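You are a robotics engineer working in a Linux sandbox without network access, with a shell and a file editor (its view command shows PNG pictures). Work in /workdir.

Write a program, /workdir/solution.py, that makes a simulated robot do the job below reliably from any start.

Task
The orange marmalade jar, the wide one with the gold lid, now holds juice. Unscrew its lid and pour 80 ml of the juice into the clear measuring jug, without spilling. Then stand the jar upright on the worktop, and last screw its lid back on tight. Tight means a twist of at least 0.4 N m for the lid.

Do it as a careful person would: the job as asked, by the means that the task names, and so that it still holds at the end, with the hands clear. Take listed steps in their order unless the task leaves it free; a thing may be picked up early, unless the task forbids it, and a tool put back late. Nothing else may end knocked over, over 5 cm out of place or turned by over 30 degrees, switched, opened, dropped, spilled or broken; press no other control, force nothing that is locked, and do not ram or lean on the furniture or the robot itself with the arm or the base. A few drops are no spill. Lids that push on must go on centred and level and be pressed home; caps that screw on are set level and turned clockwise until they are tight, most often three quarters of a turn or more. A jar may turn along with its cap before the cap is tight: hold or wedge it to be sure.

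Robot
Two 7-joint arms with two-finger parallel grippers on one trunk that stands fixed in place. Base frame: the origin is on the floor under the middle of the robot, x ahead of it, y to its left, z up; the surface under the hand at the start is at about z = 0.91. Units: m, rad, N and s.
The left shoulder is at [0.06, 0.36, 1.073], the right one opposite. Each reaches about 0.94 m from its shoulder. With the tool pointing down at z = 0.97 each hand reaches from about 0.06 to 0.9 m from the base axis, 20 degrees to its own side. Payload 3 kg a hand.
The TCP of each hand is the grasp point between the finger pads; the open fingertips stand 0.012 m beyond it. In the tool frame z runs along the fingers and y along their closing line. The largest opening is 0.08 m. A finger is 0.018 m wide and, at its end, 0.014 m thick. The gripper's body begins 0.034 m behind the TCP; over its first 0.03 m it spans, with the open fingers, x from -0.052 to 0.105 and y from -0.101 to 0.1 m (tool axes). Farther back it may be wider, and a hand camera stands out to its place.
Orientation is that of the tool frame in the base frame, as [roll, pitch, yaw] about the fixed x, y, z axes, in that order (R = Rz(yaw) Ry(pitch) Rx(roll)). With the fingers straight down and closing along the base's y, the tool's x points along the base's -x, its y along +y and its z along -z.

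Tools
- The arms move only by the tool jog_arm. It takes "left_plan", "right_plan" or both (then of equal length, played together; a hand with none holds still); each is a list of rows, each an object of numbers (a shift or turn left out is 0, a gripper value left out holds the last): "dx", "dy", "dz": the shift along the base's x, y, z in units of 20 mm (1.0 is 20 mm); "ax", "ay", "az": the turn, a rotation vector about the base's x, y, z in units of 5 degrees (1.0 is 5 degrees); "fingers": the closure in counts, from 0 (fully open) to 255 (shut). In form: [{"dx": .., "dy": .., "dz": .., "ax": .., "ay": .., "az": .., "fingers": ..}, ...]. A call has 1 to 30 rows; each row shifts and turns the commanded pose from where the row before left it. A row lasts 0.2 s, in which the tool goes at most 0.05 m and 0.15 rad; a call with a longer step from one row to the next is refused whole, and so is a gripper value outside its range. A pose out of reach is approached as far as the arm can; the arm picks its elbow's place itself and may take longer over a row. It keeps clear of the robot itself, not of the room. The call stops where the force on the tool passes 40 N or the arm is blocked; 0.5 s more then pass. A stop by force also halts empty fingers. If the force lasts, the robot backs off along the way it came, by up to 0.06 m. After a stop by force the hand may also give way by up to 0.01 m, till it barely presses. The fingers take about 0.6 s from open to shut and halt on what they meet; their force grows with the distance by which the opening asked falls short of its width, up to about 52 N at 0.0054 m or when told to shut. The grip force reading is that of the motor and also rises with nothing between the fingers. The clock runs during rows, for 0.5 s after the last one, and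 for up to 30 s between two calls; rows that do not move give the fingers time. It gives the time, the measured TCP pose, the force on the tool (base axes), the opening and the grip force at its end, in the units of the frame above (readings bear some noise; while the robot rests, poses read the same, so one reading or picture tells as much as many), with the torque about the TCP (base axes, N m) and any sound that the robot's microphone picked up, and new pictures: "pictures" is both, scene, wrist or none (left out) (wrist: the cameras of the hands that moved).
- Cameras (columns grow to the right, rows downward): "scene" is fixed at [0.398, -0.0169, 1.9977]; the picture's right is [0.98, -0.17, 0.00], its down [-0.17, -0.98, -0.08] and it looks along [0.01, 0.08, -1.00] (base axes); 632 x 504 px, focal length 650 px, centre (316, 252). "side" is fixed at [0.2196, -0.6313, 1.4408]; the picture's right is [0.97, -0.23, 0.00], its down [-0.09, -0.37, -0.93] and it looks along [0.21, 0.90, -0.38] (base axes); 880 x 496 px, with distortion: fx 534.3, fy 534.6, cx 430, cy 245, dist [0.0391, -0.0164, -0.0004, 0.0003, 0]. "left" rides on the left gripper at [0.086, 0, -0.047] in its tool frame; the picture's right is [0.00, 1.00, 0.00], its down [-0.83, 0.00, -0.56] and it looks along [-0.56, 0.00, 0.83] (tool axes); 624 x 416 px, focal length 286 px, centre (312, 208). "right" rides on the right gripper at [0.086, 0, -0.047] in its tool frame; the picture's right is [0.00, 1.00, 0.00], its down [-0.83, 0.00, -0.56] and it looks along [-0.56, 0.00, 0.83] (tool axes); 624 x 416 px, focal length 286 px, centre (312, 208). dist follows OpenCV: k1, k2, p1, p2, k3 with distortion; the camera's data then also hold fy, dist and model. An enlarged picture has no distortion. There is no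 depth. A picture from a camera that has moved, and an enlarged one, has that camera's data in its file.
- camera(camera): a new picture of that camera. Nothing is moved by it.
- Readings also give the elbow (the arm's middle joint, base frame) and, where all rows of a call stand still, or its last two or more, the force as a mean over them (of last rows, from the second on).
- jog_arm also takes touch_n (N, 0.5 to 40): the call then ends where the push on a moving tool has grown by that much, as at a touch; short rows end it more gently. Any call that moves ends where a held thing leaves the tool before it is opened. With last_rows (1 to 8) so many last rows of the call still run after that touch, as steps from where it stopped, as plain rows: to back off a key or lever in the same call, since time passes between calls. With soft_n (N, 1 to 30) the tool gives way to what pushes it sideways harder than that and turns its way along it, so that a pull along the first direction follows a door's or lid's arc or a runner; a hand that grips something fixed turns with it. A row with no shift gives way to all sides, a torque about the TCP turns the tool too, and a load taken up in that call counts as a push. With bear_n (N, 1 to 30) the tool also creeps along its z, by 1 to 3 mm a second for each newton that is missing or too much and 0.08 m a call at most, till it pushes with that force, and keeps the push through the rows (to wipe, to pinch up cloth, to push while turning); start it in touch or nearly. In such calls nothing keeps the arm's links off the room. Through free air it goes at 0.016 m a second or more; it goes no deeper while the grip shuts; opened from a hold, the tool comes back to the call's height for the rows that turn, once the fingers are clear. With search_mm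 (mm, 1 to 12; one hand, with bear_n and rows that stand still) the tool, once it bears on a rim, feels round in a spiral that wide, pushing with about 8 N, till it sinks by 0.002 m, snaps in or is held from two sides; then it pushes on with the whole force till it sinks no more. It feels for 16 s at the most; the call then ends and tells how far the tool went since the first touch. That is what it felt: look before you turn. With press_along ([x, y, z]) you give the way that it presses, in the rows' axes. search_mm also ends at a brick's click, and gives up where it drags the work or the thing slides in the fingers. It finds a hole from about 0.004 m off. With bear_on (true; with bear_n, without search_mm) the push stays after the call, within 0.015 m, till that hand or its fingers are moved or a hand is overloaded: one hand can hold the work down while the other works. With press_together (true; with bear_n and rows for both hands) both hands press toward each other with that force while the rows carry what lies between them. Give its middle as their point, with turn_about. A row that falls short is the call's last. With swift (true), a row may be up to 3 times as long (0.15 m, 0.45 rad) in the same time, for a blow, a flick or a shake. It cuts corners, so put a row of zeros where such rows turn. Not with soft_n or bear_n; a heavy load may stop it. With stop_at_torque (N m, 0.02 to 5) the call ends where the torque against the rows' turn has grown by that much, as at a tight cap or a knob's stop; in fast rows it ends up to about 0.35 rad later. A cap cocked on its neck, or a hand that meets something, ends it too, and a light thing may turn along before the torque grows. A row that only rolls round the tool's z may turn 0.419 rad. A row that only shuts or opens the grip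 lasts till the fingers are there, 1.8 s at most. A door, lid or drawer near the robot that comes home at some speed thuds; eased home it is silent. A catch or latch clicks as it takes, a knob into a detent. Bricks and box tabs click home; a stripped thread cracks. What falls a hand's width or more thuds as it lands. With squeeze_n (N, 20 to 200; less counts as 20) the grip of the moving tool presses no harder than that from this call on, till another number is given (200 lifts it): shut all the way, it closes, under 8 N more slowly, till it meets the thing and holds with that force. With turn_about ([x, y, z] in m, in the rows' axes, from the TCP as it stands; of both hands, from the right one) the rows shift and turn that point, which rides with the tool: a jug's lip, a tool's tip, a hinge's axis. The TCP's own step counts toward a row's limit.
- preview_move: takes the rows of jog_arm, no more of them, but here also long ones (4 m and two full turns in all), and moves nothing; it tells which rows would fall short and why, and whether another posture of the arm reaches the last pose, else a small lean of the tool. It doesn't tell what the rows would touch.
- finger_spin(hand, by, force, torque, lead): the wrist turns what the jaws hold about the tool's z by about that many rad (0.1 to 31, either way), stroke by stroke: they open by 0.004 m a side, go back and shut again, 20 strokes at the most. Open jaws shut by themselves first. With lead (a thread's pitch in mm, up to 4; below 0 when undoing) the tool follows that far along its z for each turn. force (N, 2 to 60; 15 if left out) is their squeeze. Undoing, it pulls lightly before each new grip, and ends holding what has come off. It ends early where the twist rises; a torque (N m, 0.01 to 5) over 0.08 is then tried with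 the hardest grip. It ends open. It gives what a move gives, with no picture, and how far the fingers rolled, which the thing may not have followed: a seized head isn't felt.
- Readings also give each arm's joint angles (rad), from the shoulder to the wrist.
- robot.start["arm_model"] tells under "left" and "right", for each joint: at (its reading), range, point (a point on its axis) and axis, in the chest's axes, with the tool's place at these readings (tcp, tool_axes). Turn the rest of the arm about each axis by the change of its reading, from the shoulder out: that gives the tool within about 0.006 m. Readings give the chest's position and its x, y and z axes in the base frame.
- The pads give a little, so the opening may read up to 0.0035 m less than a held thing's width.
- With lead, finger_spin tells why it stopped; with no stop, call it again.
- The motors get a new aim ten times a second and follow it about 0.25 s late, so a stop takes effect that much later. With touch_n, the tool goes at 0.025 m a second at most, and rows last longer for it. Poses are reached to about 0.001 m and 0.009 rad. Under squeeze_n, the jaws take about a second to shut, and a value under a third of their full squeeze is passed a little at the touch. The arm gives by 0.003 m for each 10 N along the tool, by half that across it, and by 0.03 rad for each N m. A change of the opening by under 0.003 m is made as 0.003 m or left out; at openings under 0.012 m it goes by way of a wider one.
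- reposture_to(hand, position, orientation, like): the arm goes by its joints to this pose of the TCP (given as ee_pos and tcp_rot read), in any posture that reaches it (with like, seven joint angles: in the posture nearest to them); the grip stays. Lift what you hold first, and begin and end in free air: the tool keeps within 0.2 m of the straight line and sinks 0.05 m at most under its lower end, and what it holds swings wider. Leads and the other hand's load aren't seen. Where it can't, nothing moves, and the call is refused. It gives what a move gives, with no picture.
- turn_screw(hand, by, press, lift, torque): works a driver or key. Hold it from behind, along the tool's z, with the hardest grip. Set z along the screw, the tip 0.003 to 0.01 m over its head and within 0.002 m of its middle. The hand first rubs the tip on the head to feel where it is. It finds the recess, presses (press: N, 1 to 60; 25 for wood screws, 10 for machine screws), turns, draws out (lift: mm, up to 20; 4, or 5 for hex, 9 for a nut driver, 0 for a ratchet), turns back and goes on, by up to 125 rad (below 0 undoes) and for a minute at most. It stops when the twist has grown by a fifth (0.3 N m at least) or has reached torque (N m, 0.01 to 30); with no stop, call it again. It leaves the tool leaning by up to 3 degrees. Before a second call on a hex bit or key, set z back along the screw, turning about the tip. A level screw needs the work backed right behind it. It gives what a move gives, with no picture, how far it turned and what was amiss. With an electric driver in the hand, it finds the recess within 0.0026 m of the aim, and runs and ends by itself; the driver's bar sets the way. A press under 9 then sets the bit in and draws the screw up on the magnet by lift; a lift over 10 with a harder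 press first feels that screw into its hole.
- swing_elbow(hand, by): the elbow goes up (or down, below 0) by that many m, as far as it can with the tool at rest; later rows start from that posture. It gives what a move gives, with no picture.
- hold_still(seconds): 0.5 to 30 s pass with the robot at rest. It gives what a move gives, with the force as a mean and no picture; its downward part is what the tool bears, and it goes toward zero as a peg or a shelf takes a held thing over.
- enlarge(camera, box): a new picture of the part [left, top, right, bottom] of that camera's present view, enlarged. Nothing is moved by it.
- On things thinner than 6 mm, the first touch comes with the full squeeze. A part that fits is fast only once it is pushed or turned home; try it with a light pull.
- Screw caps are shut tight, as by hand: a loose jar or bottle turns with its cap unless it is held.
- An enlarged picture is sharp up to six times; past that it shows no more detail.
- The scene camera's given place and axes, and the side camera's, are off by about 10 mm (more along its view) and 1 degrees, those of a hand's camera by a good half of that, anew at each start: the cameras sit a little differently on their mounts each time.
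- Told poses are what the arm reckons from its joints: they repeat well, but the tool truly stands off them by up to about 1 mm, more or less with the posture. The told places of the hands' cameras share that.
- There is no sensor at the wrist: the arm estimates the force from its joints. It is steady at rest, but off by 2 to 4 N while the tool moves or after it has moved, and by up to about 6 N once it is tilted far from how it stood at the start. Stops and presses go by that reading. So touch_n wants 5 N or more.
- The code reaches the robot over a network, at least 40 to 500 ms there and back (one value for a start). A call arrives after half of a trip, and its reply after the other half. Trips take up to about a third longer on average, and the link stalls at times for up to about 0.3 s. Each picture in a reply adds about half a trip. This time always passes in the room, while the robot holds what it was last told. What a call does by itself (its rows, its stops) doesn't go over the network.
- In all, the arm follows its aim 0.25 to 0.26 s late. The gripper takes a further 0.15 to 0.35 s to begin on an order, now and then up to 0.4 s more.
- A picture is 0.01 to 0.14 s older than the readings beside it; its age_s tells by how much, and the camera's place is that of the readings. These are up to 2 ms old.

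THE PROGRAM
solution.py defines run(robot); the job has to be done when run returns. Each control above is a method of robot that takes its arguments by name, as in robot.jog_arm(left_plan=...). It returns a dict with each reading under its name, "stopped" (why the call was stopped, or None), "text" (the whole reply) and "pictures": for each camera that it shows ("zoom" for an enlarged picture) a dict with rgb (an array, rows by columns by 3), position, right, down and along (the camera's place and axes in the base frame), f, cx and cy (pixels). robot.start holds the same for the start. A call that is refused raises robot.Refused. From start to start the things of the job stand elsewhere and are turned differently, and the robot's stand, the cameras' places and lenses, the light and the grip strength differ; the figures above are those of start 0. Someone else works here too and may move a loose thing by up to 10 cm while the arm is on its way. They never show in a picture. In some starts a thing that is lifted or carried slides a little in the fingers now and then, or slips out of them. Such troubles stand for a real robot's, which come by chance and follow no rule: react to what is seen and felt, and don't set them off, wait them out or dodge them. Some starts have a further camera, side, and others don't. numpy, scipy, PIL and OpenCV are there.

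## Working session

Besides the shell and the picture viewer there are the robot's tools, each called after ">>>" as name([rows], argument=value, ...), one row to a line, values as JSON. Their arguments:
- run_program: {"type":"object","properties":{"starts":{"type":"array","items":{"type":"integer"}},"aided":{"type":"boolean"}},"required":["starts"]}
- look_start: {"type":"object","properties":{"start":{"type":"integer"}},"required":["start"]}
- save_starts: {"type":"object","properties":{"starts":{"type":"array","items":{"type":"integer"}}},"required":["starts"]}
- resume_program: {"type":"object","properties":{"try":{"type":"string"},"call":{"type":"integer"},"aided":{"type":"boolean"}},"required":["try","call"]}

Start 0 reads:
t: 0.0
left_ee_pos: [0.4746, 0.2573, 1.3473]
left_tcp_rot: [3.141, 0.0, 3.141]
left_ft_force: [0.0, 0.0, 0.0]
left_ft_torque: [0.0, 0.0, 0.0]
left_grip_width: 0.0801
left_grasp_force: 0.0
left_joint angles: [0.122, -0.323, 0.091, 1.696, 0.03, 1.766, 0.215]
left_elbow: [0.037, 0.355, 1.3988]
right_ee_pos: [0.4642, -0.1406, 1.3834]
right_tcp_rot: [3.14, -0.002, -3.141]
right_ft_force: [0.0, 0.0, 0.0]
right_ft_torque: [0.0, 0.0, 0.0]
right_grip_width: 0.0801
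right_grasp_force: 0.0
right_joint angles: [0.361, -0.168, 0.115, 1.438, 0.023, 1.871, 0.48]
right_elbow: [0.0829, -0.341, 1.3979]
chest position: [0.0001, -0.0, 1.073]
chest axes: [[1.0, 0.0, 0.0], [0.0, 1.0, 0.0], [0.0, 0.0, 1.0]]
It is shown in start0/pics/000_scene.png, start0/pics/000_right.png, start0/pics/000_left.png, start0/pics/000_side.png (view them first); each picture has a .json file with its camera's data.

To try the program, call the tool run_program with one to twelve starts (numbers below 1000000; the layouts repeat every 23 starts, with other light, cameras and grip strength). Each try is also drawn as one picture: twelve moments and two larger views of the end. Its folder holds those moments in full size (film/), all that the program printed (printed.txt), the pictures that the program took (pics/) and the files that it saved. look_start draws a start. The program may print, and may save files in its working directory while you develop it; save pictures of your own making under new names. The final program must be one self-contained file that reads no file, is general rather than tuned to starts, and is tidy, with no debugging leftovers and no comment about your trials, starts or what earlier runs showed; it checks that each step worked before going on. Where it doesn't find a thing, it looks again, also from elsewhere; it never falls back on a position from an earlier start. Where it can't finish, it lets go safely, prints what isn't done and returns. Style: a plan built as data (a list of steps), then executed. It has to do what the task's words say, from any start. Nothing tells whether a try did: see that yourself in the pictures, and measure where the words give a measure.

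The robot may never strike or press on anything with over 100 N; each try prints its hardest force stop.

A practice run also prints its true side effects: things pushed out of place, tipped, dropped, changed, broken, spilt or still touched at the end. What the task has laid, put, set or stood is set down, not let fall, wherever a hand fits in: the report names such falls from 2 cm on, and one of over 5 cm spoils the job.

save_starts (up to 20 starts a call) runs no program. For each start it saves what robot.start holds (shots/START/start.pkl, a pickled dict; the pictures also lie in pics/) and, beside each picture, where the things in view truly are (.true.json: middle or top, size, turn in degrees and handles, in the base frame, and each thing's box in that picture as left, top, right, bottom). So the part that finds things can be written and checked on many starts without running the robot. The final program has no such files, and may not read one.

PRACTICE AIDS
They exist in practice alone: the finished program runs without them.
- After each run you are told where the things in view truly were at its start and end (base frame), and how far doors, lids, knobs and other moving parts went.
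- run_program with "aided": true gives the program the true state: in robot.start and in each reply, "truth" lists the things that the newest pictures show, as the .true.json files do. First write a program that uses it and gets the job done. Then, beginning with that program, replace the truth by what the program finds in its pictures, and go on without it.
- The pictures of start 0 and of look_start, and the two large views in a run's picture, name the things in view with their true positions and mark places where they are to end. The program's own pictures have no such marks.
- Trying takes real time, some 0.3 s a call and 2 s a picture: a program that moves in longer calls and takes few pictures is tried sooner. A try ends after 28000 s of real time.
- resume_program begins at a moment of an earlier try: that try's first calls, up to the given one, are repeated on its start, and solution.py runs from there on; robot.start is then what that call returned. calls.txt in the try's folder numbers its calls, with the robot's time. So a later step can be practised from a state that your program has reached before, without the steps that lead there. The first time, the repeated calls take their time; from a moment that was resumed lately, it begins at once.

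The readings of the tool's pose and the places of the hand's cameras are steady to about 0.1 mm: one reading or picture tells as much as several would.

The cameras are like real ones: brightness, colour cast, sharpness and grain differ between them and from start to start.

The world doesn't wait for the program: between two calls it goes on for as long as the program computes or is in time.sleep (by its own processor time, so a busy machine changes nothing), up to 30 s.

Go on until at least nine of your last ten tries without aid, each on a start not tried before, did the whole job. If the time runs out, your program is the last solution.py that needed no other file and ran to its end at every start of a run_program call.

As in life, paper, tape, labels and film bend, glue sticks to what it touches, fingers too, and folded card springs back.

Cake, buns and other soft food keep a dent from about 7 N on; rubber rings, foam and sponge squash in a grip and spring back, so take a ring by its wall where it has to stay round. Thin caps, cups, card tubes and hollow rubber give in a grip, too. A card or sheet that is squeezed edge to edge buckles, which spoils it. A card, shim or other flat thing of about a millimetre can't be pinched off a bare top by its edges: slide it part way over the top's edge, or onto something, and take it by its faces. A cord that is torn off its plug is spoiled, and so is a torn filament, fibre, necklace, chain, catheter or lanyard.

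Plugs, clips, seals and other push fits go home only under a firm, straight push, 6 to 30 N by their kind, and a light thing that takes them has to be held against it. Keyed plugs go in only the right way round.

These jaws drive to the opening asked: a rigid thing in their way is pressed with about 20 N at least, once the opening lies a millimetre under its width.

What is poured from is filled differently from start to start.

```bash
cd /workdir; ls -laR . | head -50; cat start0/pics/*.json; nproc; free -g; python3 -V
```

```text
.:
total 16
drwxr-xr-x  4 agent agent 4096 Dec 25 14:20 .
drwxr-xr-x 22 root  root  4096 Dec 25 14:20 ..
drwxr-xr-x  2 agent agent 4096 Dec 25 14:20 pics
drwxr-xr-x  3 agent agent 4096 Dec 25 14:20 start0

./pics:
total 8
drwxr-xr-x 2 agent agent 4096 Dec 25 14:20 .
drwxr-xr-x 4 agent agent 4096 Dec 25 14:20 ..

./start0:
total 12
drwxr-xr-x 3 agent agent 4096 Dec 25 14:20 .
drwxr-xr-x 4 agent agent 4096 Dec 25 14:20 ..
drwxr-xr-x 2 agent agent 4096 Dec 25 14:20 pics

./start0/pics:
total 1616
drwxr-xr-x 2 agent agent   4096 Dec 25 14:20 .
drwxr-xr-x 3 agent agent   4096 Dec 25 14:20 ..
-rw-r--r-- 1 agent agent    193 Jan  1  1970 000_left.json
-rw-r--r-- 1 agent agent 355419 Jan  1  1970 000_left.png
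-rw-r--r-- 1 agent agent    197 Jan  1  1970 000_right.json
-rw-r--r-- 1 agent agent 407749 Jan  1  1970 000_right.png
-rw-r--r-- 1 agent agent    198 Jan  1  1970 000_scene.json
-rw-r--r-- 1 agent agent 356788 Jan  1  1970 000_scene.png
-rw-r--r-- 1 agent agent    276 Jan  1  1970 000_side.json
-rw-r--r-- 1 agent agent 501733 Jan  1  1970 000_side.png
{"position": [0.3883, 0.2568, 1.3945], "right": [-0.0008, 1.0, 0.0002], "down": [0.827, 0.0005, 0.5621], "along": [0.5621, 0.0006, -0.827], "f": 285.6, "cx": 312.0, "cy": 208.0, "age_s": 0.036}{"position": [0.3774, -0.1417, 1.4299], "right": [-0.0005, 1.0, 0.0019], "down": [0.8274, -0.0007, 0.5616], "along": [0.5616, 0.0019, -0.8273], "f": 285.6, "cx": 312.0, "cy": 208.0, "age_s": 0.021}{"position": [0.398, -0.0169, 1.9977], "right": [0.9848, -0.1736, 0.0], "down": [-0.1731, -0.9817, -0.0796], "along": [0.0138, 0.0784, -0.9968], "f": 650.5, "cx": 316.0, "cy": 252.0, "age_s": 0.033}{"position": [0.2196, -0.6313, 1.4408], "right": [0.9737, -0.228, 0.0], "down": [-0.0866, -0.3697, -0.9251], "along": [0.211, 0.9007, -0.3797], "f": 534.3, "cx": 430.0, "cy": 245.0, "fy": 534.6, "dist": [0.0391, -0.0164, -0.0004, 0.0003, 0], "model": "radial", "age_s": 0.051}2
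               total        used        free      shared  buff/cache   available
Mem:               3           0           3           0           0           3
Swap:              0           0           0
Python 3.13.15
```

View /workdir/start0/pics/000_scene.png

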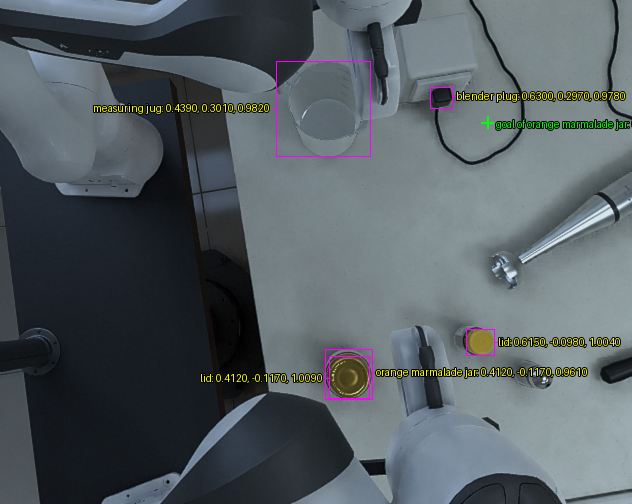

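View /workdir/start0/pics/000_side.png

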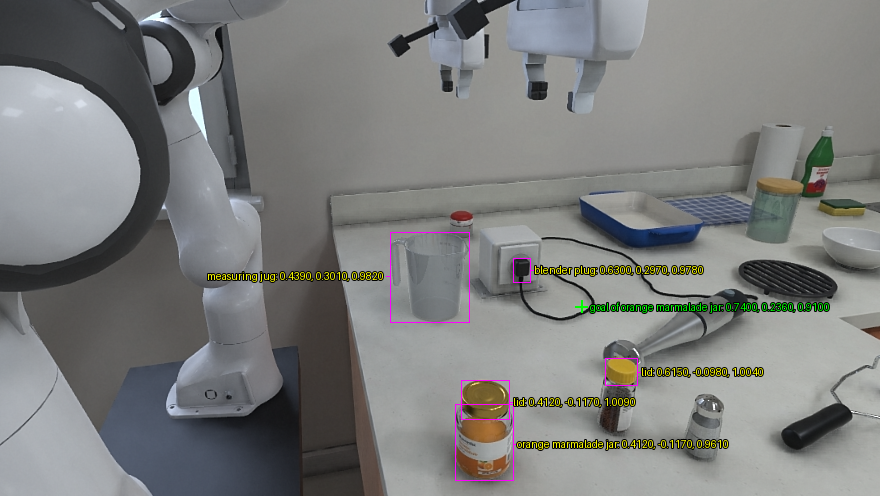

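View /workdir/start0/pics/000_left.png

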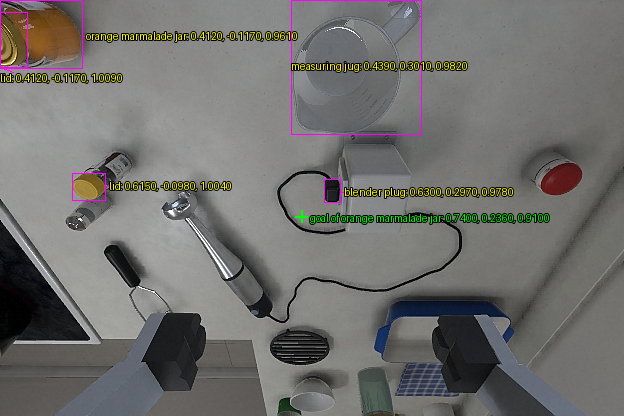

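View /workdir/start0/pics/000_right.png

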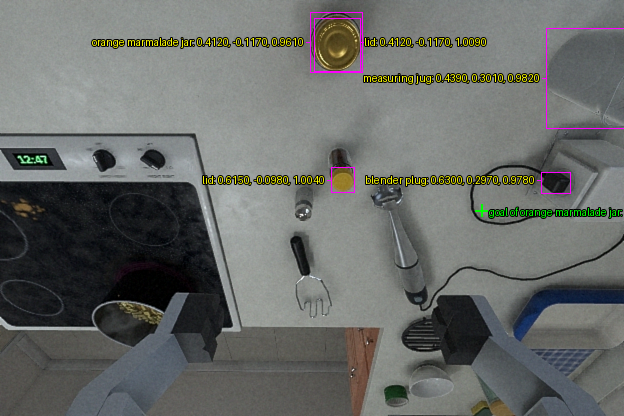

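>>> save_starts(starts=[0,1,2,3,4,5,6,7,8,9,10,11,12,13,14,15,16,17,18,19])

```text
shots/0: start.pkl, pics/000_scene.true.json, pics/000_right.true.json, pics/000_left.true.json, pics/000_side.true.json
shots/1: start.pkl, pics/000_scene.true.json, pics/000_right.true.json, pics/000_left.true.json, pics/000_side.true.json
shots/2: start.pkl, pics/000_scene.true.json, pics/000_right.true.json, pics/000_left.true.json, pics/000_side.true.json
shots/3: start.pkl, pics/000_scene.true.json, pics/000_right.true.json, pics/000_left.true.json, pics/000_side.true.json
shots/4: start.pkl, pics/000_scene.true.json, pics/000_right.true.json, pics/000_left.true.json, pics/000_side.true.json
shots/5: start.pkl, pics/000_scene.true.json, pics/000_right.true.json, pics/000_left.true.json, pics/000_side.true.json
shots/6: start.pkl, pics/000_scene.true.json, pics/000_right.true.json, pics/000_left.true.json, pics/000_side.true.json
shots/7: start.pkl, pics/000_scene.true.json, pics/000_right.true.json, pics/000_left.true.json, pics/000_side.true.json
shots/8: start.pkl, pics/000_scene.true.json, pics/000_right.true.json, pics/000_left.true.json, pics/000_side.true.json
shots/9: start.pkl, pics/000_scene.true.json, pics/000_right.true.json, pics/000_left.true.json, pics/000_side.true.json
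shots/10: start.pkl, pics/000_scene.true.json, pics/000_right.true.json, pics/000_left.true.json, pics/000_side.true.json
shots/11: start.pkl, pics/000_scene.true.json, pics/000_right.true.json, pics/000_left.true.json, pics/000_side.true.json
shots/12: start.pkl, pics/000_scene.true.json, pics/000_right.true.json, pics/000_left.true.json, pics/000_side.true.json
shots/13: start.pkl, pics/000_scene.true.json, pics/000_right.true.json, pics/000_left.true.json, pics/000_side.true.json
shots/14: start.pkl, pics/000_scene.true.json, pics/000_right.true.json, pics/000_left.true.json, pics/000_side.true.json
shots/15: start.pkl, pics/000_scene.true.json, pics/000_right.true.json, pics/000_left.true.json, pics/000_side.true.json
shots/16: start.pkl, pics/000_scene.true.json, pics/000_right.true.json, pics/000_left.true.json, pics/000_side.true.json
shots/17: start.pkl, pics/000_scene.true.json, pics/000_right.true.json, pics/000_left.true.json, pics/000_side.true.json
shots/18: start.pkl, pics/000_scene.true.json, pics/000_right.true.json, pics/000_left.true.json, pics/000_side.true.json
shots/19: start.pkl, pics/000_scene.true.json, pics/000_right.true.json, pics/000_left.true.json, pics/000_side.true.json
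```

>>> save_starts(starts=[20,21,22,23,24,25,26,27,28,29,30,31,32,33,34,35,36,37,38,39])

```text
shots/20: start.pkl, pics/000_scene.true.json, pics/000_right.true.json, pics/000_left.true.json, pics/000_side.true.json
shots/21: start.pkl, pics/000_scene.true.json, pics/000_right.true.json, pics/000_left.true.json, pics/000_side.true.json
shots/22: start.pkl, pics/000_scene.true.json, pics/000_right.true.json, pics/000_left.true.json, pics/000_side.true.json
shots/23: start.pkl, pics/000_scene.true.json, pics/000_right.true.json, pics/000_left.true.json, pics/000_side.true.json
shots/24: start.pkl, pics/000_scene.true.json, pics/000_right.true.json, pics/000_left.true.json, pics/000_side.true.json
shots/25: start.pkl, pics/000_scene.true.json, pics/000_right.true.json, pics/000_left.true.json, pics/000_side.true.json
shots/26: start.pkl, pics/000_scene.true.json, pics/000_right.true.json, pics/000_left.true.json, pics/000_side.true.json
shots/27: start.pkl, pics/000_scene.true.json, pics/000_right.true.json, pics/000_left.true.json, pics/000_side.true.json
shots/28: start.pkl, pics/000_scene.true.json, pics/000_right.true.json, pics/000_left.true.json, pics/000_side.true.json
shots/29: start.pkl, pics/000_scene.true.json, pics/000_right.true.json, pics/000_left.true.json, pics/000_side.true.json
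shots/30: start.pkl, pics/000_scene.true.json, pics/000_right.true.json, pics/000_left.true.json, pics/000_side.true.json
shots/31: start.pkl, pics/000_scene.true.json, pics/000_right.true.json, pics/000_left.true.json, pics/000_side.true.json
shots/32: start.pkl, pics/000_scene.true.json, pics/000_right.true.json, pics/000_left.true.json, pics/000_side.true.json
shots/33: start.pkl, pics/000_scene.true.json, pics/000_right.true.json, pics/000_left.true.json, pics/000_side.true.json
shots/34: start.pkl, pics/000_scene.true.json, pics/000_right.true.json, pics/000_left.true.json, pics/000_side.true.json
shots/35: start.pkl, pics/000_scene.true.json, pics/000_right.true.json, pics/000_left.true.json, pics/000_side.true.json
shots/36: start.pkl, pics/000_scene.true.json, pics/000_right.true.json, pics/000_left.true.json, pics/000_side.true.json
shots/37: start.pkl, pics/000_scene.true.json, pics/000_right.true.json, pics/000_left.true.json, pics/000_side.true.json
shots/38: start.pkl, pics/000_scene.true.json, pics/000_right.true.json, pics/000_left.true.json, pics/000_side.true.json
shots/39: start.pkl, pics/000_scene.true.json, pics/000_right.true.json, pics/000_left.true.json, pics/000_side.true.json
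```

```bash
cd /workdir; ls shots/0 shots/0/pics; cat shots/0/pics/000_scene.true.json; echo; cat shots/0/pics/000_left.true.json; echo; python3 -c "
import pickle
s=pickle.load(open('shots/0/start.pkl','rb'))
for k,v in s.items():
    if k=='pictures':
        for c,p in v.items(): print(c,{a:(b.shape if a=='rgb' else b) for a,b in p.items()})
    else: print(k,repr(v))
"; pip list 2>/dev/null
```

```text
shots/0:
pics
start.pkl

shots/0/pics:
000_left.json
000_left.png
000_left.true.json
000_right.json
000_right.png
000_right.true.json
000_scene.json
000_scene.png
000_scene.true.json
000_side.json
000_side.png
000_side.true.json
{"time_s": 0.0, "things": [{"name": "orange marmalade jar", "centre": [0.412, -0.117, 0.961], "size": [0.072, 0.072, 0.103], "yaw": -28.0, "tilt": 0, "foot_top_z": [0.91, 1.013], "box": [325, 349, 372, 399]}, {"name": "measuring jug", "centre": [0.439, 0.301, 0.982], "size": [0.173, 0.12, 0.145], "yaw": 135.0, "tilt": 0, "foot_top_z": [0.91, 1.055], "handles": [[0.382, 0.358, 0.99]], "box": [276, 61, 370, 156]}, {"name": "main worktop", "top": [0.74, 0.236, 0.91], "size": [1.22, 0.92], "yaw": 90.0}, {"name": "lid", "centre": [0.412, -0.117, 1.009], "size": [0.061, 0.061, 0.014], "yaw": -28.0, "tilt": 0, "foot_top_z": [1.002, 1.016], "box": [329, 356, 369, 398]}, {"name": "blender plug", "centre": [0.63, 0.297, 0.978], "size": [0.03, 0.047, 0.043], "yaw": 0.0, "tilt": 90, "foot_top_z": [0.955, 1.002], "box": [430, 87, 452, 108]}, {"name": "lid", "centre": [0.615, -0.098, 1.004], "size": [0.039, 0.039, 0.018], "yaw": 110.0, "tilt": 0, "foot_top_z": [0.995, 1.013], "box": [466, 329, 494, 355]}]}
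{"time_s": 0.0, "things": [{"name": "orange marmalade jar", "centre": [0.412, -0.117, 0.961], "size": [0.072, 0.072, 0.103], "yaw": -28.0, "tilt": 0, "foot_top_z": [0.91, 1.013], "box": [0, 0, 82, 68]}, {"name": "measuring jug", "centre": [0.439, 0.301, 0.982], "size": [0.173, 0.12, 0.145], "yaw": 135.0, "tilt": 0, "foot_top_z": [0.91, 1.055], "handles": [[0.382, 0.358, 0.99]], "box": [291, 0, 421, 134]}, {"name": "main worktop", "top": [0.74, 0.236, 0.91], "size": [1.22, 0.92], "yaw": 90.0}, {"name": "lid", "centre": [0.412, -0.117, 1.009], "size": [0.061, 0.061, 0.014], "yaw": -28.0, "tilt": 0, "foot_top_z": [1.002, 1.016], "box": [0, 12, 27, 67]}, {"name": "blender plug", "centre": [0.63, 0.297, 0.978], "size": [0.03, 0.047, 0.043], "yaw": 0.0, "tilt": 90, "foot_top_z": [0.955, 1.002], "box": [324, 179, 340, 202]}, {"name": "lid", "centre": [0.615, -0.098, 1.004], "size": [0.039, 0.039, 0.018], "yaw": 110.0, "tilt": 0, "foot_top_z": [0.995, 1.013], "box": [72, 173, 105, 200]}]}
stopped None
text 't: 0.0\nleft_ee_pos: [0.4746, 0.2573, 1.3473]\nleft_tcp_rot: [3.141, 0.0, 3.141]\nleft_ft_force: [0.0, 0.0, 0.0]\nleft_ft_torque: [0.0, 0.0, 0.0]\nleft_grip_width: 0.0801\nleft_grasp_force: 0.0\nleft_joint angles: [0.122, -0.323, 0.091, 1.696, 0.03, 1.766, 0.215]\nleft_elbow: [0.037, 0.355, 1.3988]\nright_ee_pos: [0.4642, -0.1406, 1.3834]\nright_tcp_rot: [3.14, -0.002, -3.141]\nright_ft_force: [0.0, 0.0, 0.0]\nright_ft_torque: [0.0, 0.0, 0.0]\nright_grip_width: 0.0801\nright_grasp_force: 0.0\nright_joint angles: [0.361, -0.168, 0.115, 1.438, 0.023, 1.871, 0.48]\nright_elbow: [0.0829, -0.341, 1.3979]\nchest position: [0.0001, -0.0, 1.073]\nchest axes: [[1.0, 0.0, 0.0], [0.0, 1.0, 0.0], [0.0, 0.0, 1.0]]'
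t 0.0
left_ee_pos [0.4746, 0.2573, 1.3473]
left_tcp_rot [3.141, 0.0, 3.141]
left_ft_force [0.0, 0.0, 0.0]
left_ft_torque [0.0, 0.0, 0.0]
left_grip_width 0.0801
left_grasp_force 0.0
left_joint angles [0.122, -0.323, 0.091, 1.696, 0.03, 1.766, 0.215]
left_elbow [0.037, 0.355, 1.3988]
right_ee_pos [0.4642, -0.1406, 1.3834]
right_tcp_rot [3.14, -0.002, -3.141]
right_ft_force [0.0, 0.0, 0.0]
right_ft_torque [0.0, 0.0, 0.0]
right_grip_width 0.0801
right_grasp_force 0.0
right_joint angles [0.361, -0.168, 0.115, 1.438, 0.023, 1.871, 0.48]
right_elbow [0.0829, -0.341, 1.3979]
chest position [0.0001, -0.0, 1.073]
chest axes [[1.0, 0.0, 0.0], [0.0, 1.0, 0.0], [0.0, 0.0, 1.0]]
scene {'position': array([ 0.398 , -0.0169,  1.9977]), 'right': array([ 0.9848, -0.1736,  0.    ]), 'down': array([-0.1731, -0.9817, -0.0796]), 'along': array([ 0.0138,  0.0784, -0.9968]), 'f': 650.5, 'cx': 316.0, 'cy': 252.0, 'age_s': 0.033, 'rgb': (504, 632, 3)}
right {'position': array([ 0.3774, -0.1417,  1.4299]), 'right': array([-5.0e-04,  1.0e+00,  1.9e-03]), 'down': array([ 8.274e-01, -7.000e-04,  5.616e-01]), 'along': array([ 0.5616,  0.0019, -0.8273]), 'f': 285.6, 'cx': 312.0, 'cy': 208.0, 'age_s': 0.021, 'rgb': (416, 624, 3)}
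left {'position': array([0.3883, 0.2568, 1.3945]), 'right': array([-8.e-04,  1.e+00,  2.e-04]), 'down': array([8.270e-01, 5.000e-04, 5.621e-01]), 'along': array([ 5.621e-01,  6.000e-04, -8.270e-01]), 'f': 285.6, 'cx': 312.0, 'cy': 208.0, 'age_s': 0.036, 'rgb': (416, 624, 3)}
side {'position': array([ 0.2196, -0.6313,  1.4408]), 'right': array([ 0.9737, -0.228 ,  0.    ]), 'down': array([-0.0866, -0.3697, -0.9251]), 'along': array([ 0.211 ,  0.9007, -0.3797]), 'f': 534.3, 'cx': 430.0, 'cy': 245.0, 'fy': 534.6, 'dist': array([ 0.0391, -0.0164, -0.0004,  0.0003,  0.    ]), 'model': 'radial', 'age_s': 0.051, 'rgb': (496, 880, 3)}
arm_model {'left': {'at': [0.12217, -0.32289, 0.09146, 1.69681, 0.0295, 1.76645, 0.21433], 'range': [[-2.86234, 2.86234], [-1.72788, 1.72788], [-2.86234, 2.86234], [0.10472, 3.03687], [-2.86234, 2.86234], [-0.57596, 3.12414], [-3.64774, 2.07694]], 'point': [[0.06, 0.36, 0.0], [0.06, 0.36, 0.0], [-0.0395, 0.3722, 0.2997], [0.0369, 0.3553, 0.3257], [0.3888, 0.2761, 0.4812], [0.3888, 0.2761, 0.4812], [0.4747, 0.2573, 0.3742]], 'axis': [[0.0, 0.0, -1.0], [0.1219, 0.9925, 0.0], [0.3149, -0.0387, -0.9483], [0.2072, 0.9779, 0.029], [-0.9585, 0.2089, -0.1942], [0.2129, 0.9771, 0.0], [0.0002, 0.0, 1.0]], 'slides': [False, False, False, False, False, False, False], 'tcp': [0.4747, 0.2573, 0.2742], 'tool_axes': [[-1.0, 0.0003, 0.0002], [0.0003, 1.0, 0.0], [-0.0002, 0.0, -1.0]]}, 'right': {'at': [0.36041, -0.16703, 0.11467, 1.43763, 0.02182, 1.87012, 0.48084], 'range': [[-2.86234, 2.86234], [-1.72788, 1.72788], [-2.86234, 2.86234], [0.10472, 3.03687], [-2.86234, 2.86234], [-0.57596, 3.12414], [-3.64774, 2.07694]], 'point': [[0.06, -0.36, 0.0], [0.06, -0.36, 0.0], [0.0108, -0.3785, 0.3116], [0.0831, -0.3412, 0.3252], [0.3864, -0.1817, 0.5172], [0.3864, -0.1817,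 0.5172], [0.4643, -0.1409, 0.4102]], 'axis': [[0.0, 0.0, 1.0], [-0.3527, 0.9357, 0.0], [-0.1556, -0.0587, 0.9861], [-0.456, 0.8898, -0.019], [0.8479, 0.4408, 0.2947], [-0.4618, 0.887, 0.0018], [-0.0011, 0.0015, -1.0]], 'slides': [False, False, False, False, False, False, False], 'tcp': [0.4642, -0.1407, 0.3102], 'tool_axes': [[-1.0, 0.0008, 0.0011], [0.0008, 1.0, 0.0015], [-0.0011, 0.0015, -1.0]]}}
```

```bash
cd /workdir; cat > summ.py <<'E'
import pickle,json,glob,numpy as np
for s in range(40):
    st=pickle.load(open(f'shots/{s}/start.pkl','rb'))
    T={}
    for f in glob.glob(f'shots/{s}/pics/*.true.json'):
        for t in json.load(open(f))['things']:
            n=t['name']
            if n=='lid': n='lid%.3f'%t['size'][0]
            T[n]=t
    j=T.get('orange marmalade jar'); m=T.get('measuring jug'); w=T.get('main worktop')
    print(s,'jar',j and (j['centre'],j['size'],j['yaw']),'jug',m and (m['centre'],m['size'],m['yaw']),'top',w and (w['top'],w['yaw']), 'side' in st, st['left_ee_pos'],st['right_ee_pos'], [k for k in T if k not in('orange marmalade jar','measuring jug','main worktop')])
E
python3 summ.py
python3 - <<'E'
from PIL import Image, ImageDraw
for cam in ['scene','side']:
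  for k in range(2):
    ims=[]
    for s in range(12*k,12*k+12):
        try: im=Image.open(f'/workdir/shots/{s}/pics/000_{cam}.png').convert('RGB')
        except: continue
        im=im.resize((500,int(500*im.height/im.width))); ImageDraw.Draw(im).text((5,5),str(s),fill=(255,0,0)); ims.append(im)
    h=ims[0].height
    M=Image.new('RGB',(2000,h*3))
    for i,im in enumerate(ims): M.paste(im,((i%4)*500,(i//4)*h))
    M.save(f'/tmp/m_{cam}{k}.png')
E
```

```text
0 jar ([0.412, -0.117, 0.961], [0.072, 0.072, 0.103], -28.0) jug ([0.439, 0.301, 0.982], [0.173, 0.12, 0.145], 135.0) top ([0.74, 0.236, 0.91], 90.0) False [0.4746, 0.2573, 1.3473] [0.4642, -0.1406, 1.3834] ['lid0.061', 'blender plug', 'lid0.039']
1 jar ([0.511, 0.06, 0.961], [0.072, 0.072, 0.103], -52.0) jug ([0.346, 0.383, 0.982], [0.173, 0.12, 0.145], -62.0) top ([0.69, 0.236, 0.91], 90.0) False [0.5363, 0.3916, 1.3222] [0.4847, -0.0196, 1.2907] ['lid0.061', 'lid0.039', 'spice jar', 'blender plug', 'blender rotor', 'salt shaker']
2 jar ([0.29, 0.24, 0.961], [0.072, 0.072, 0.103], 48.0) jug ([0.427, 0.424, 0.982], [0.173, 0.12, 0.145], 83.0) top ([0.69, 0.186, 0.91], 90.0) False [0.376, 0.5297, 1.3179] [0.3349, 0.0238, 1.3726] ['dial', 'lid0.061', 'kitchen timer']
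3 jar ([0.469, -0.037, 0.961], [0.072, 0.072, 0.103], 37.0) jug ([0.354, 0.324, 0.982], [0.173, 0.12, 0.145], -29.0) top ([0.69, 0.186, 0.91], 90.0) False [0.4638, 0.362, 1.3264] [0.4632, -0.1446, 1.3543] ['lid0.061', 'lid0.039', 'blender plug', 'spice jar']
4 jar ([0.564, -0.121, 0.961], [0.072, 0.072, 0.103], 23.0) jug ([0.43, 0.148, 0.982], [0.173, 0.12, 0.145], -40.0) top ([0.69, 0.236, 0.91], 90.0) False [0.5072, 0.2046, 1.3237] [0.5412, -0.166, 1.3375] ['lid0.061', 'blender plug', 'lid0.039', 'spice jar', 'blender rotor']
5 jar ([0.477, -0.148, 0.961], [0.072, 0.072, 0.103], -93.0) jug ([0.437, 0.065, 0.982], [0.173, 0.12, 0.145], -39.0) top ([0.69, 0.186, 0.91], 90.0) False [0.4562, 0.1626, 1.3349] [0.5846, -0.2373, 1.2967] ['lid0.039', 'lid0.061', 'spice jar', 'salt shaker', 'blender plug', 'blender rotor', 'potato masher']
6 jar ([0.419, 0.163, 0.961], [0.072, 0.072, 0.103], 139.0) jug ([0.343, 0.385, 0.982], [0.173, 0.12, 0.145], -78.0) top ([0.69, 0.236, 0.91], 90.0) False [0.3401, 0.428, 1.3122] [0.4104, -0.0004, 1.3648] ['lid0.061', 'lid0.039', 'blender plug']
7 jar ([0.658, -0.111, 0.961], [0.072, 0.072, 0.103], 74.0) jug ([0.41, 0.117, 0.982], [0.173, 0.12, 0.145], -140.0) top ([0.79, 0.086, 0.91], 90.0) False [0.4606, 0.1511, 1.3674] [0.5389, -0.2631, 1.3185] ['lid0.039', 'lid0.061', 'spice jar', 'salt shaker', 'blender plug', 'blender rotor']
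8 jar ([0.55, -0.035, 0.961], [0.072, 0.072, 0.103], 154.0) jug ([0.315, 0.3, 0.982], [0.173, 0.12, 0.145], -39.0) top ([0.69, 0.136, 0.91], 90.0) False [0.4298, 0.2251, 1.3947] [0.4674, -0.1288, 1.2877] ['lid0.061', 'lid0.039', 'spice jar', 'blender rotor', 'blender plug', 'salt shaker']
9 jar ([0.349, -0.02, 0.961], [0.072, 0.072, 0.103], 155.0) jug ([0.388, 0.538, 0.982], [0.173, 0.12, 0.145], 64.0) top ([0.69, 0.186, 0.91], 90.0) False [0.4184, 0.3709, 1.3039] [0.5689, -0.1057, 1.2912] ['lid0.039', 'spice jar', 'blender rotor', 'salt shaker', 'lid0.061', 'blender plug']
10 jar ([0.419, -0.161, 0.961], [0.072, 0.072, 0.103], -67.0) jug ([0.402, 0.183, 0.982], [0.173, 0.12, 0.145], 54.0) top ([0.69, 0.186, 0.91], 90.0) False [0.5629, 0.2655, 1.3443] [0.5631, -0.2196, 1.3213] ['lid0.039', 'lid0.061', 'blender plug', 'spice jar', 'blender rotor', 'salt shaker']
11 jar ([0.275, -0.057, 0.961], [0.072, 0.072, 0.103], -105.0) jug ([0.323, 0.103, 0.982], [0.173, 0.12, 0.145], -21.0) top ([0.69, 0.186, 0.91], 90.0) False [0.4722, 0.2319, 1.3431] [0.4551, -0.1685, 1.3816] ['blender plug', 'lid0.039', 'lid0.061', 'spice jar']
12 jar ([0.427, -0.165, 0.961], [0.072, 0.072, 0.103], 28.0) jug ([0.365, 0.248, 0.982], [0.173, 0.12, 0.145], 28.0) top ([0.74, 0.136, 0.91], 90.0) False [0.5088, 0.2236, 1.3797] [0.5471, -0.3056, 1.362] ['lid0.039', 'lid0.061', 'blender plug', 'spice jar']
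13 jar ([0.274, -0.198, 0.961], [0.072, 0.072, 0.103], 119.0) jug ([0.36, 0.351, 0.982], [0.173, 0.12, 0.145], 85.0) top ([0.69, 0.186, 0.91], 90.0) False [0.4534, 0.1731, 1.3787] [0.4478, -0.1881, 1.3543] ['lid0.061', 'lid0.039', 'blender plug']
14 jar ([0.39, -0.144, 0.961], [0.072, 0.072, 0.103], -5.0) jug ([0.513, 0.113, 0.982], [0.173, 0.12, 0.145], 25.0) top ([0.79, -0.014, 0.91], 90.0) False [0.4607, 0.1518, 1.2888] [0.5925, -0.3468, 1.3116] ['lid0.039', 'spice jar', 'blender plug', 'salt shaker', 'lid0.061', 'blender rotor']
15 jar ([0.484, 0.02, 0.961], [0.072, 0.072, 0.103], -49.0) jug ([0.331, 0.339, 0.982], [0.173, 0.12, 0.145], 60.0) top ([0.69, 0.186, 0.91], 90.0) False [0.5304, 0.3362, 1.2938] [0.4055, -0.0641, 1.3818] ['blender plug', 'lid0.061', 'lid0.039', 'dial']
16 jar ([0.384, -0.036, 0.961], [0.072, 0.072, 0.103], 2.0) jug ([0.49, 0.178, 0.982], [0.173, 0.12, 0.145], -180.0) top ([0.74, 0.186, 0.91], 90.0) False [0.5617, 0.3235, 1.356] [0.4913, -0.1906, 1.3776] ['blender plug', 'lid0.039', 'lid0.061', 'spice jar']
17 jar ([0.494, 0.095, 0.961], [0.072, 0.072, 0.103], -141.0) jug ([0.351, 0.343, 0.982], [0.173, 0.12, 0.145], -67.0) top ([0.69, 0.186, 0.91], 90.0) False [0.4978, 0.412, 1.3832] [0.4848, -0.0188, 1.3222] ['lid0.061', 'lid0.039', 'spice jar', 'blender rotor', 'blender plug']
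18 jar ([0.329, -0.02, 0.961], [0.072, 0.072, 0.103], -61.0) jug ([0.352, 0.158, 0.982], [0.173, 0.12, 0.145], -23.0) top ([0.74, 0.136, 0.91], 90.0) False [0.4884, 0.3174, 1.376] [0.4032, -0.0778, 1.3894] ['lid0.061', 'blender plug']
19 jar ([0.278, -0.133, 0.961], [0.072, 0.072, 0.103], 68.0) jug ([0.393, 0.102, 0.982], [0.173, 0.12, 0.145], -137.0) top ([0.69, -0.014, 0.91], 90.0) False [0.5127, 0.1129, 1.3143] [0.5476, -0.2733, 1.324] ['blender plug', 'lid0.039', 'blender rotor', 'spice jar', 'lid0.061']
20 jar ([0.28, 0.031, 0.961], [0.072, 0.072, 0.103], -65.0) jug ([0.403, 0.379, 0.982], [0.173, 0.12, 0.145], 15.0) top ([0.69, 0.186, 0.91], 90.0) False [0.3678, 0.3166, 1.3948] [0.4104, 0.0072, 1.3319] ['lid0.061', 'lid0.039']
21 jar ([0.282, -0.005, 0.961], [0.072, 0.072, 0.103], 108.0) jug ([0.52, -0.053, 0.982], [0.173, 0.12, 0.145], 97.0) top ([0.69, 0.136, 0.91], 90.0) False [0.5126, 0.2144, 1.3492] [0.5803, -0.2597, 1.3144] ['lid0.039', 'spice jar', 'blender plug', 'blender rotor', 'salt shaker']
22 jar ([0.445, -0.192, 0.961], [0.072, 0.072, 0.103], -127.0) jug ([0.368, 0.044, 0.982], [0.173, 0.12, 0.145], 160.0) top ([0.69, 0.136, 0.91], 90.0) False [0.4608, 0.1502, 1.3395] [0.5812, -0.3029, 1.3002] ['lid0.039', 'lid0.061', 'spice jar', 'salt shaker', 'blender plug', 'blender rotor']
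23 jar ([0.412, -0.117, 0.961], [0.072, 0.072, 0.103], -28.0) jug ([0.439, 0.302, 0.982], [0.173, 0.12, 0.145], 135.0) top ([0.74, 0.236, 0.91], 90.0) False [0.5183, 0.3339, 1.3571] [0.3961, -0.1075, 1.3952] ['lid0.061', 'blender plug', 'lid0.039']
24 jar ([0.511, 0.06, 0.961], [0.072, 0.072, 0.103], -52.0) jug ([0.346, 0.383, 0.982], [0.173, 0.12, 0.145], -62.0) top ([0.69, 0.236, 0.91], 90.0) False [0.4654, 0.3544, 1.3417] [0.5464, -0.0521, 1.2877] ['lid0.039', 'lid0.061', 'spice jar', 'blender rotor', 'salt shaker', 'blender plug']
25 jar ([0.29, 0.24, 0.961], [0.072, 0.072, 0.103], 48.0) jug ([0.427, 0.424, 0.982], [0.173, 0.12, 0.145], 83.0) top ([0.69, 0.186, 0.91], 90.0) False [0.4253, 0.4745, 1.3016] [0.3325, 0.0469, 1.3836] ['lid0.061', 'dial', 'blender plug', 'kitchen timer']
26 jar ([0.469, -0.037, 0.961], [0.072, 0.072, 0.103], 37.0) jug ([0.354, 0.324, 0.982], [0.173, 0.12, 0.145], -29.0) top ([0.69, 0.186, 0.91], 90.0) False [0.5728, 0.2902, 1.3068] [0.4968, -0.1717, 1.3497] ['blender plug', 'lid0.039', 'lid0.061', 'spice jar', 'salt shaker']
27 jar ([0.564, -0.121, 0.961], [0.072, 0.072, 0.103], 23.0) jug ([0.43, 0.148, 0.982], [0.173, 0.12, 0.145], -40.0) top ([0.69, 0.236, 0.91], 90.0) False [0.5053, 0.2273, 1.3076] [0.4916, -0.2029, 1.3797] ['blender plug', 'lid0.061', 'lid0.039']
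28 jar ([0.477, -0.148, 0.961], [0.072, 0.072, 0.103], -93.0) jug ([0.437, 0.065, 0.982], [0.173, 0.12, 0.145], -39.0) top ([0.69, 0.186, 0.91], 90.0) False [0.4624, 0.1466, 1.3771] [0.5814, -0.2927, 1.3126] ['lid0.039', 'lid0.061', 'spice jar', 'salt shaker', 'blender plug', 'front right burner knob', 'blender rotor']
29 jar ([0.419, 0.163, 0.961], [0.072, 0.072, 0.103], 139.0) jug ([0.343, 0.385, 0.982], [0.173, 0.12, 0.145], -78.0) top ([0.69, 0.236, 0.91], 90.0) False [0.4089, 0.3909, 1.3468] [0.4843, -0.0125, 1.3096] ['lid0.039', 'lid0.061', 'spice jar', 'blender rotor', 'blender plug', 'salt shaker']
30 jar ([0.658, -0.111, 0.961], [0.072, 0.072, 0.103], 74.0) jug ([0.41, 0.117, 0.982], [0.173, 0.12, 0.145], -140.0) top ([0.79, 0.086, 0.91], 90.0) False [0.5527, 0.1854, 1.3337] [0.4536, -0.1718, 1.3274] ['blender plug', 'lid0.061', 'lid0.039', 'spice jar']
31 jar ([0.55, -0.035, 0.961], [0.072, 0.072, 0.103], 154.0) jug ([0.315, 0.3, 0.982], [0.173, 0.12, 0.145], -39.0) top ([0.69, 0.136, 0.91], 90.0) False [0.5024, 0.3615, 1.3601] [0.5321, -0.1683, 1.3016] ['lid0.039', 'lid0.061', 'spice jar', 'blender rotor', 'salt shaker', 'blender plug']
32 jar ([0.349, -0.02, 0.961], [0.072, 0.072, 0.103], 155.0) jug ([0.388, 0.538, 0.982], [0.173, 0.12, 0.145], 64.0) top ([0.69, 0.186, 0.91], 90.0) False [0.4662, 0.3744, 1.3394] [0.4112, -0.0167, 1.3724] ['lid0.061', 'blender plug', 'lid0.039']
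33 jar ([0.419, -0.161, 0.961], [0.072, 0.072, 0.103], -67.0) jug ([0.402, 0.183, 0.982], [0.173, 0.12, 0.145], 54.0) top ([0.69, 0.186, 0.91], 90.0) False [0.5538, 0.2061, 1.3257] [0.4519, -0.1769, 1.3882] ['blender plug', 'lid0.061']
34 jar ([0.275, -0.057, 0.961], [0.072, 0.072, 0.103], -105.0) jug ([0.323, 0.103, 0.982], [0.173, 0.12, 0.145], -21.0) top ([0.69, 0.186, 0.91], 90.0) False [0.5809, 0.3593, 1.3031] [0.464, -0.1418, 1.3759] ['blender plug', 'lid0.039', 'lid0.061', 'dial', 'spice jar']
35 jar ([0.427, -0.165, 0.961], [0.072, 0.072, 0.103], 28.0) jug ([0.365, 0.248, 0.982], [0.173, 0.12, 0.145], 28.0) top ([0.74, 0.136, 0.91], 90.0) False [0.5818, 0.2719, 1.3279] [0.4713, -0.2771, 1.3491] ['lid0.061', 'blender plug', 'lid0.039', 'spice jar']
36 jar ([0.274, -0.198, 0.961], [0.072, 0.072, 0.103], 119.0) jug ([0.36, 0.351, 0.982], [0.173, 0.12, 0.145], 85.0) top ([0.69, 0.186, 0.91], 90.0) False [0.4613, 0.1496, 1.2929] [0.4526, -0.1746, 1.3921] ['blender plug', 'lid0.061', 'blender rotor']
37 jar ([0.39, -0.144, 0.961], [0.072, 0.072, 0.103], -5.0) jug ([0.513, 0.113, 0.982], [0.173, 0.12, 0.145], 25.0) top ([0.79, -0.014, 0.91], 90.0) False [0.4784, 0.0808, 1.3418] [0.5305, -0.3434, 1.3694] ['lid0.039', 'lid0.061', 'blender plug', 'spice jar']
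38 jar ([0.484, 0.02, 0.961], [0.072, 0.072, 0.103], -49.0) jug ([0.331, 0.339, 0.982], [0.173, 0.12, 0.145], 60.0) top ([0.69, 0.186, 0.91], 90.0) False [0.4927, 0.3249, 1.3501] [0.4081, -0.0437, 1.3576] ['lid0.061', 'blender plug', 'lid0.039']
39 jar ([0.384, -0.036, 0.961], [0.072, 0.072, 0.103], 2.0) jug ([0.49, 0.178, 0.982], [0.173, 0.12, 0.145], -180.0) top ([0.74, 0.186, 0.91], 90.0) False [0.4897, 0.3104, 1.3717] [0.402, -0.0841, 1.3725] ['lid0.061', 'blender plug', 'lid0.039']
```

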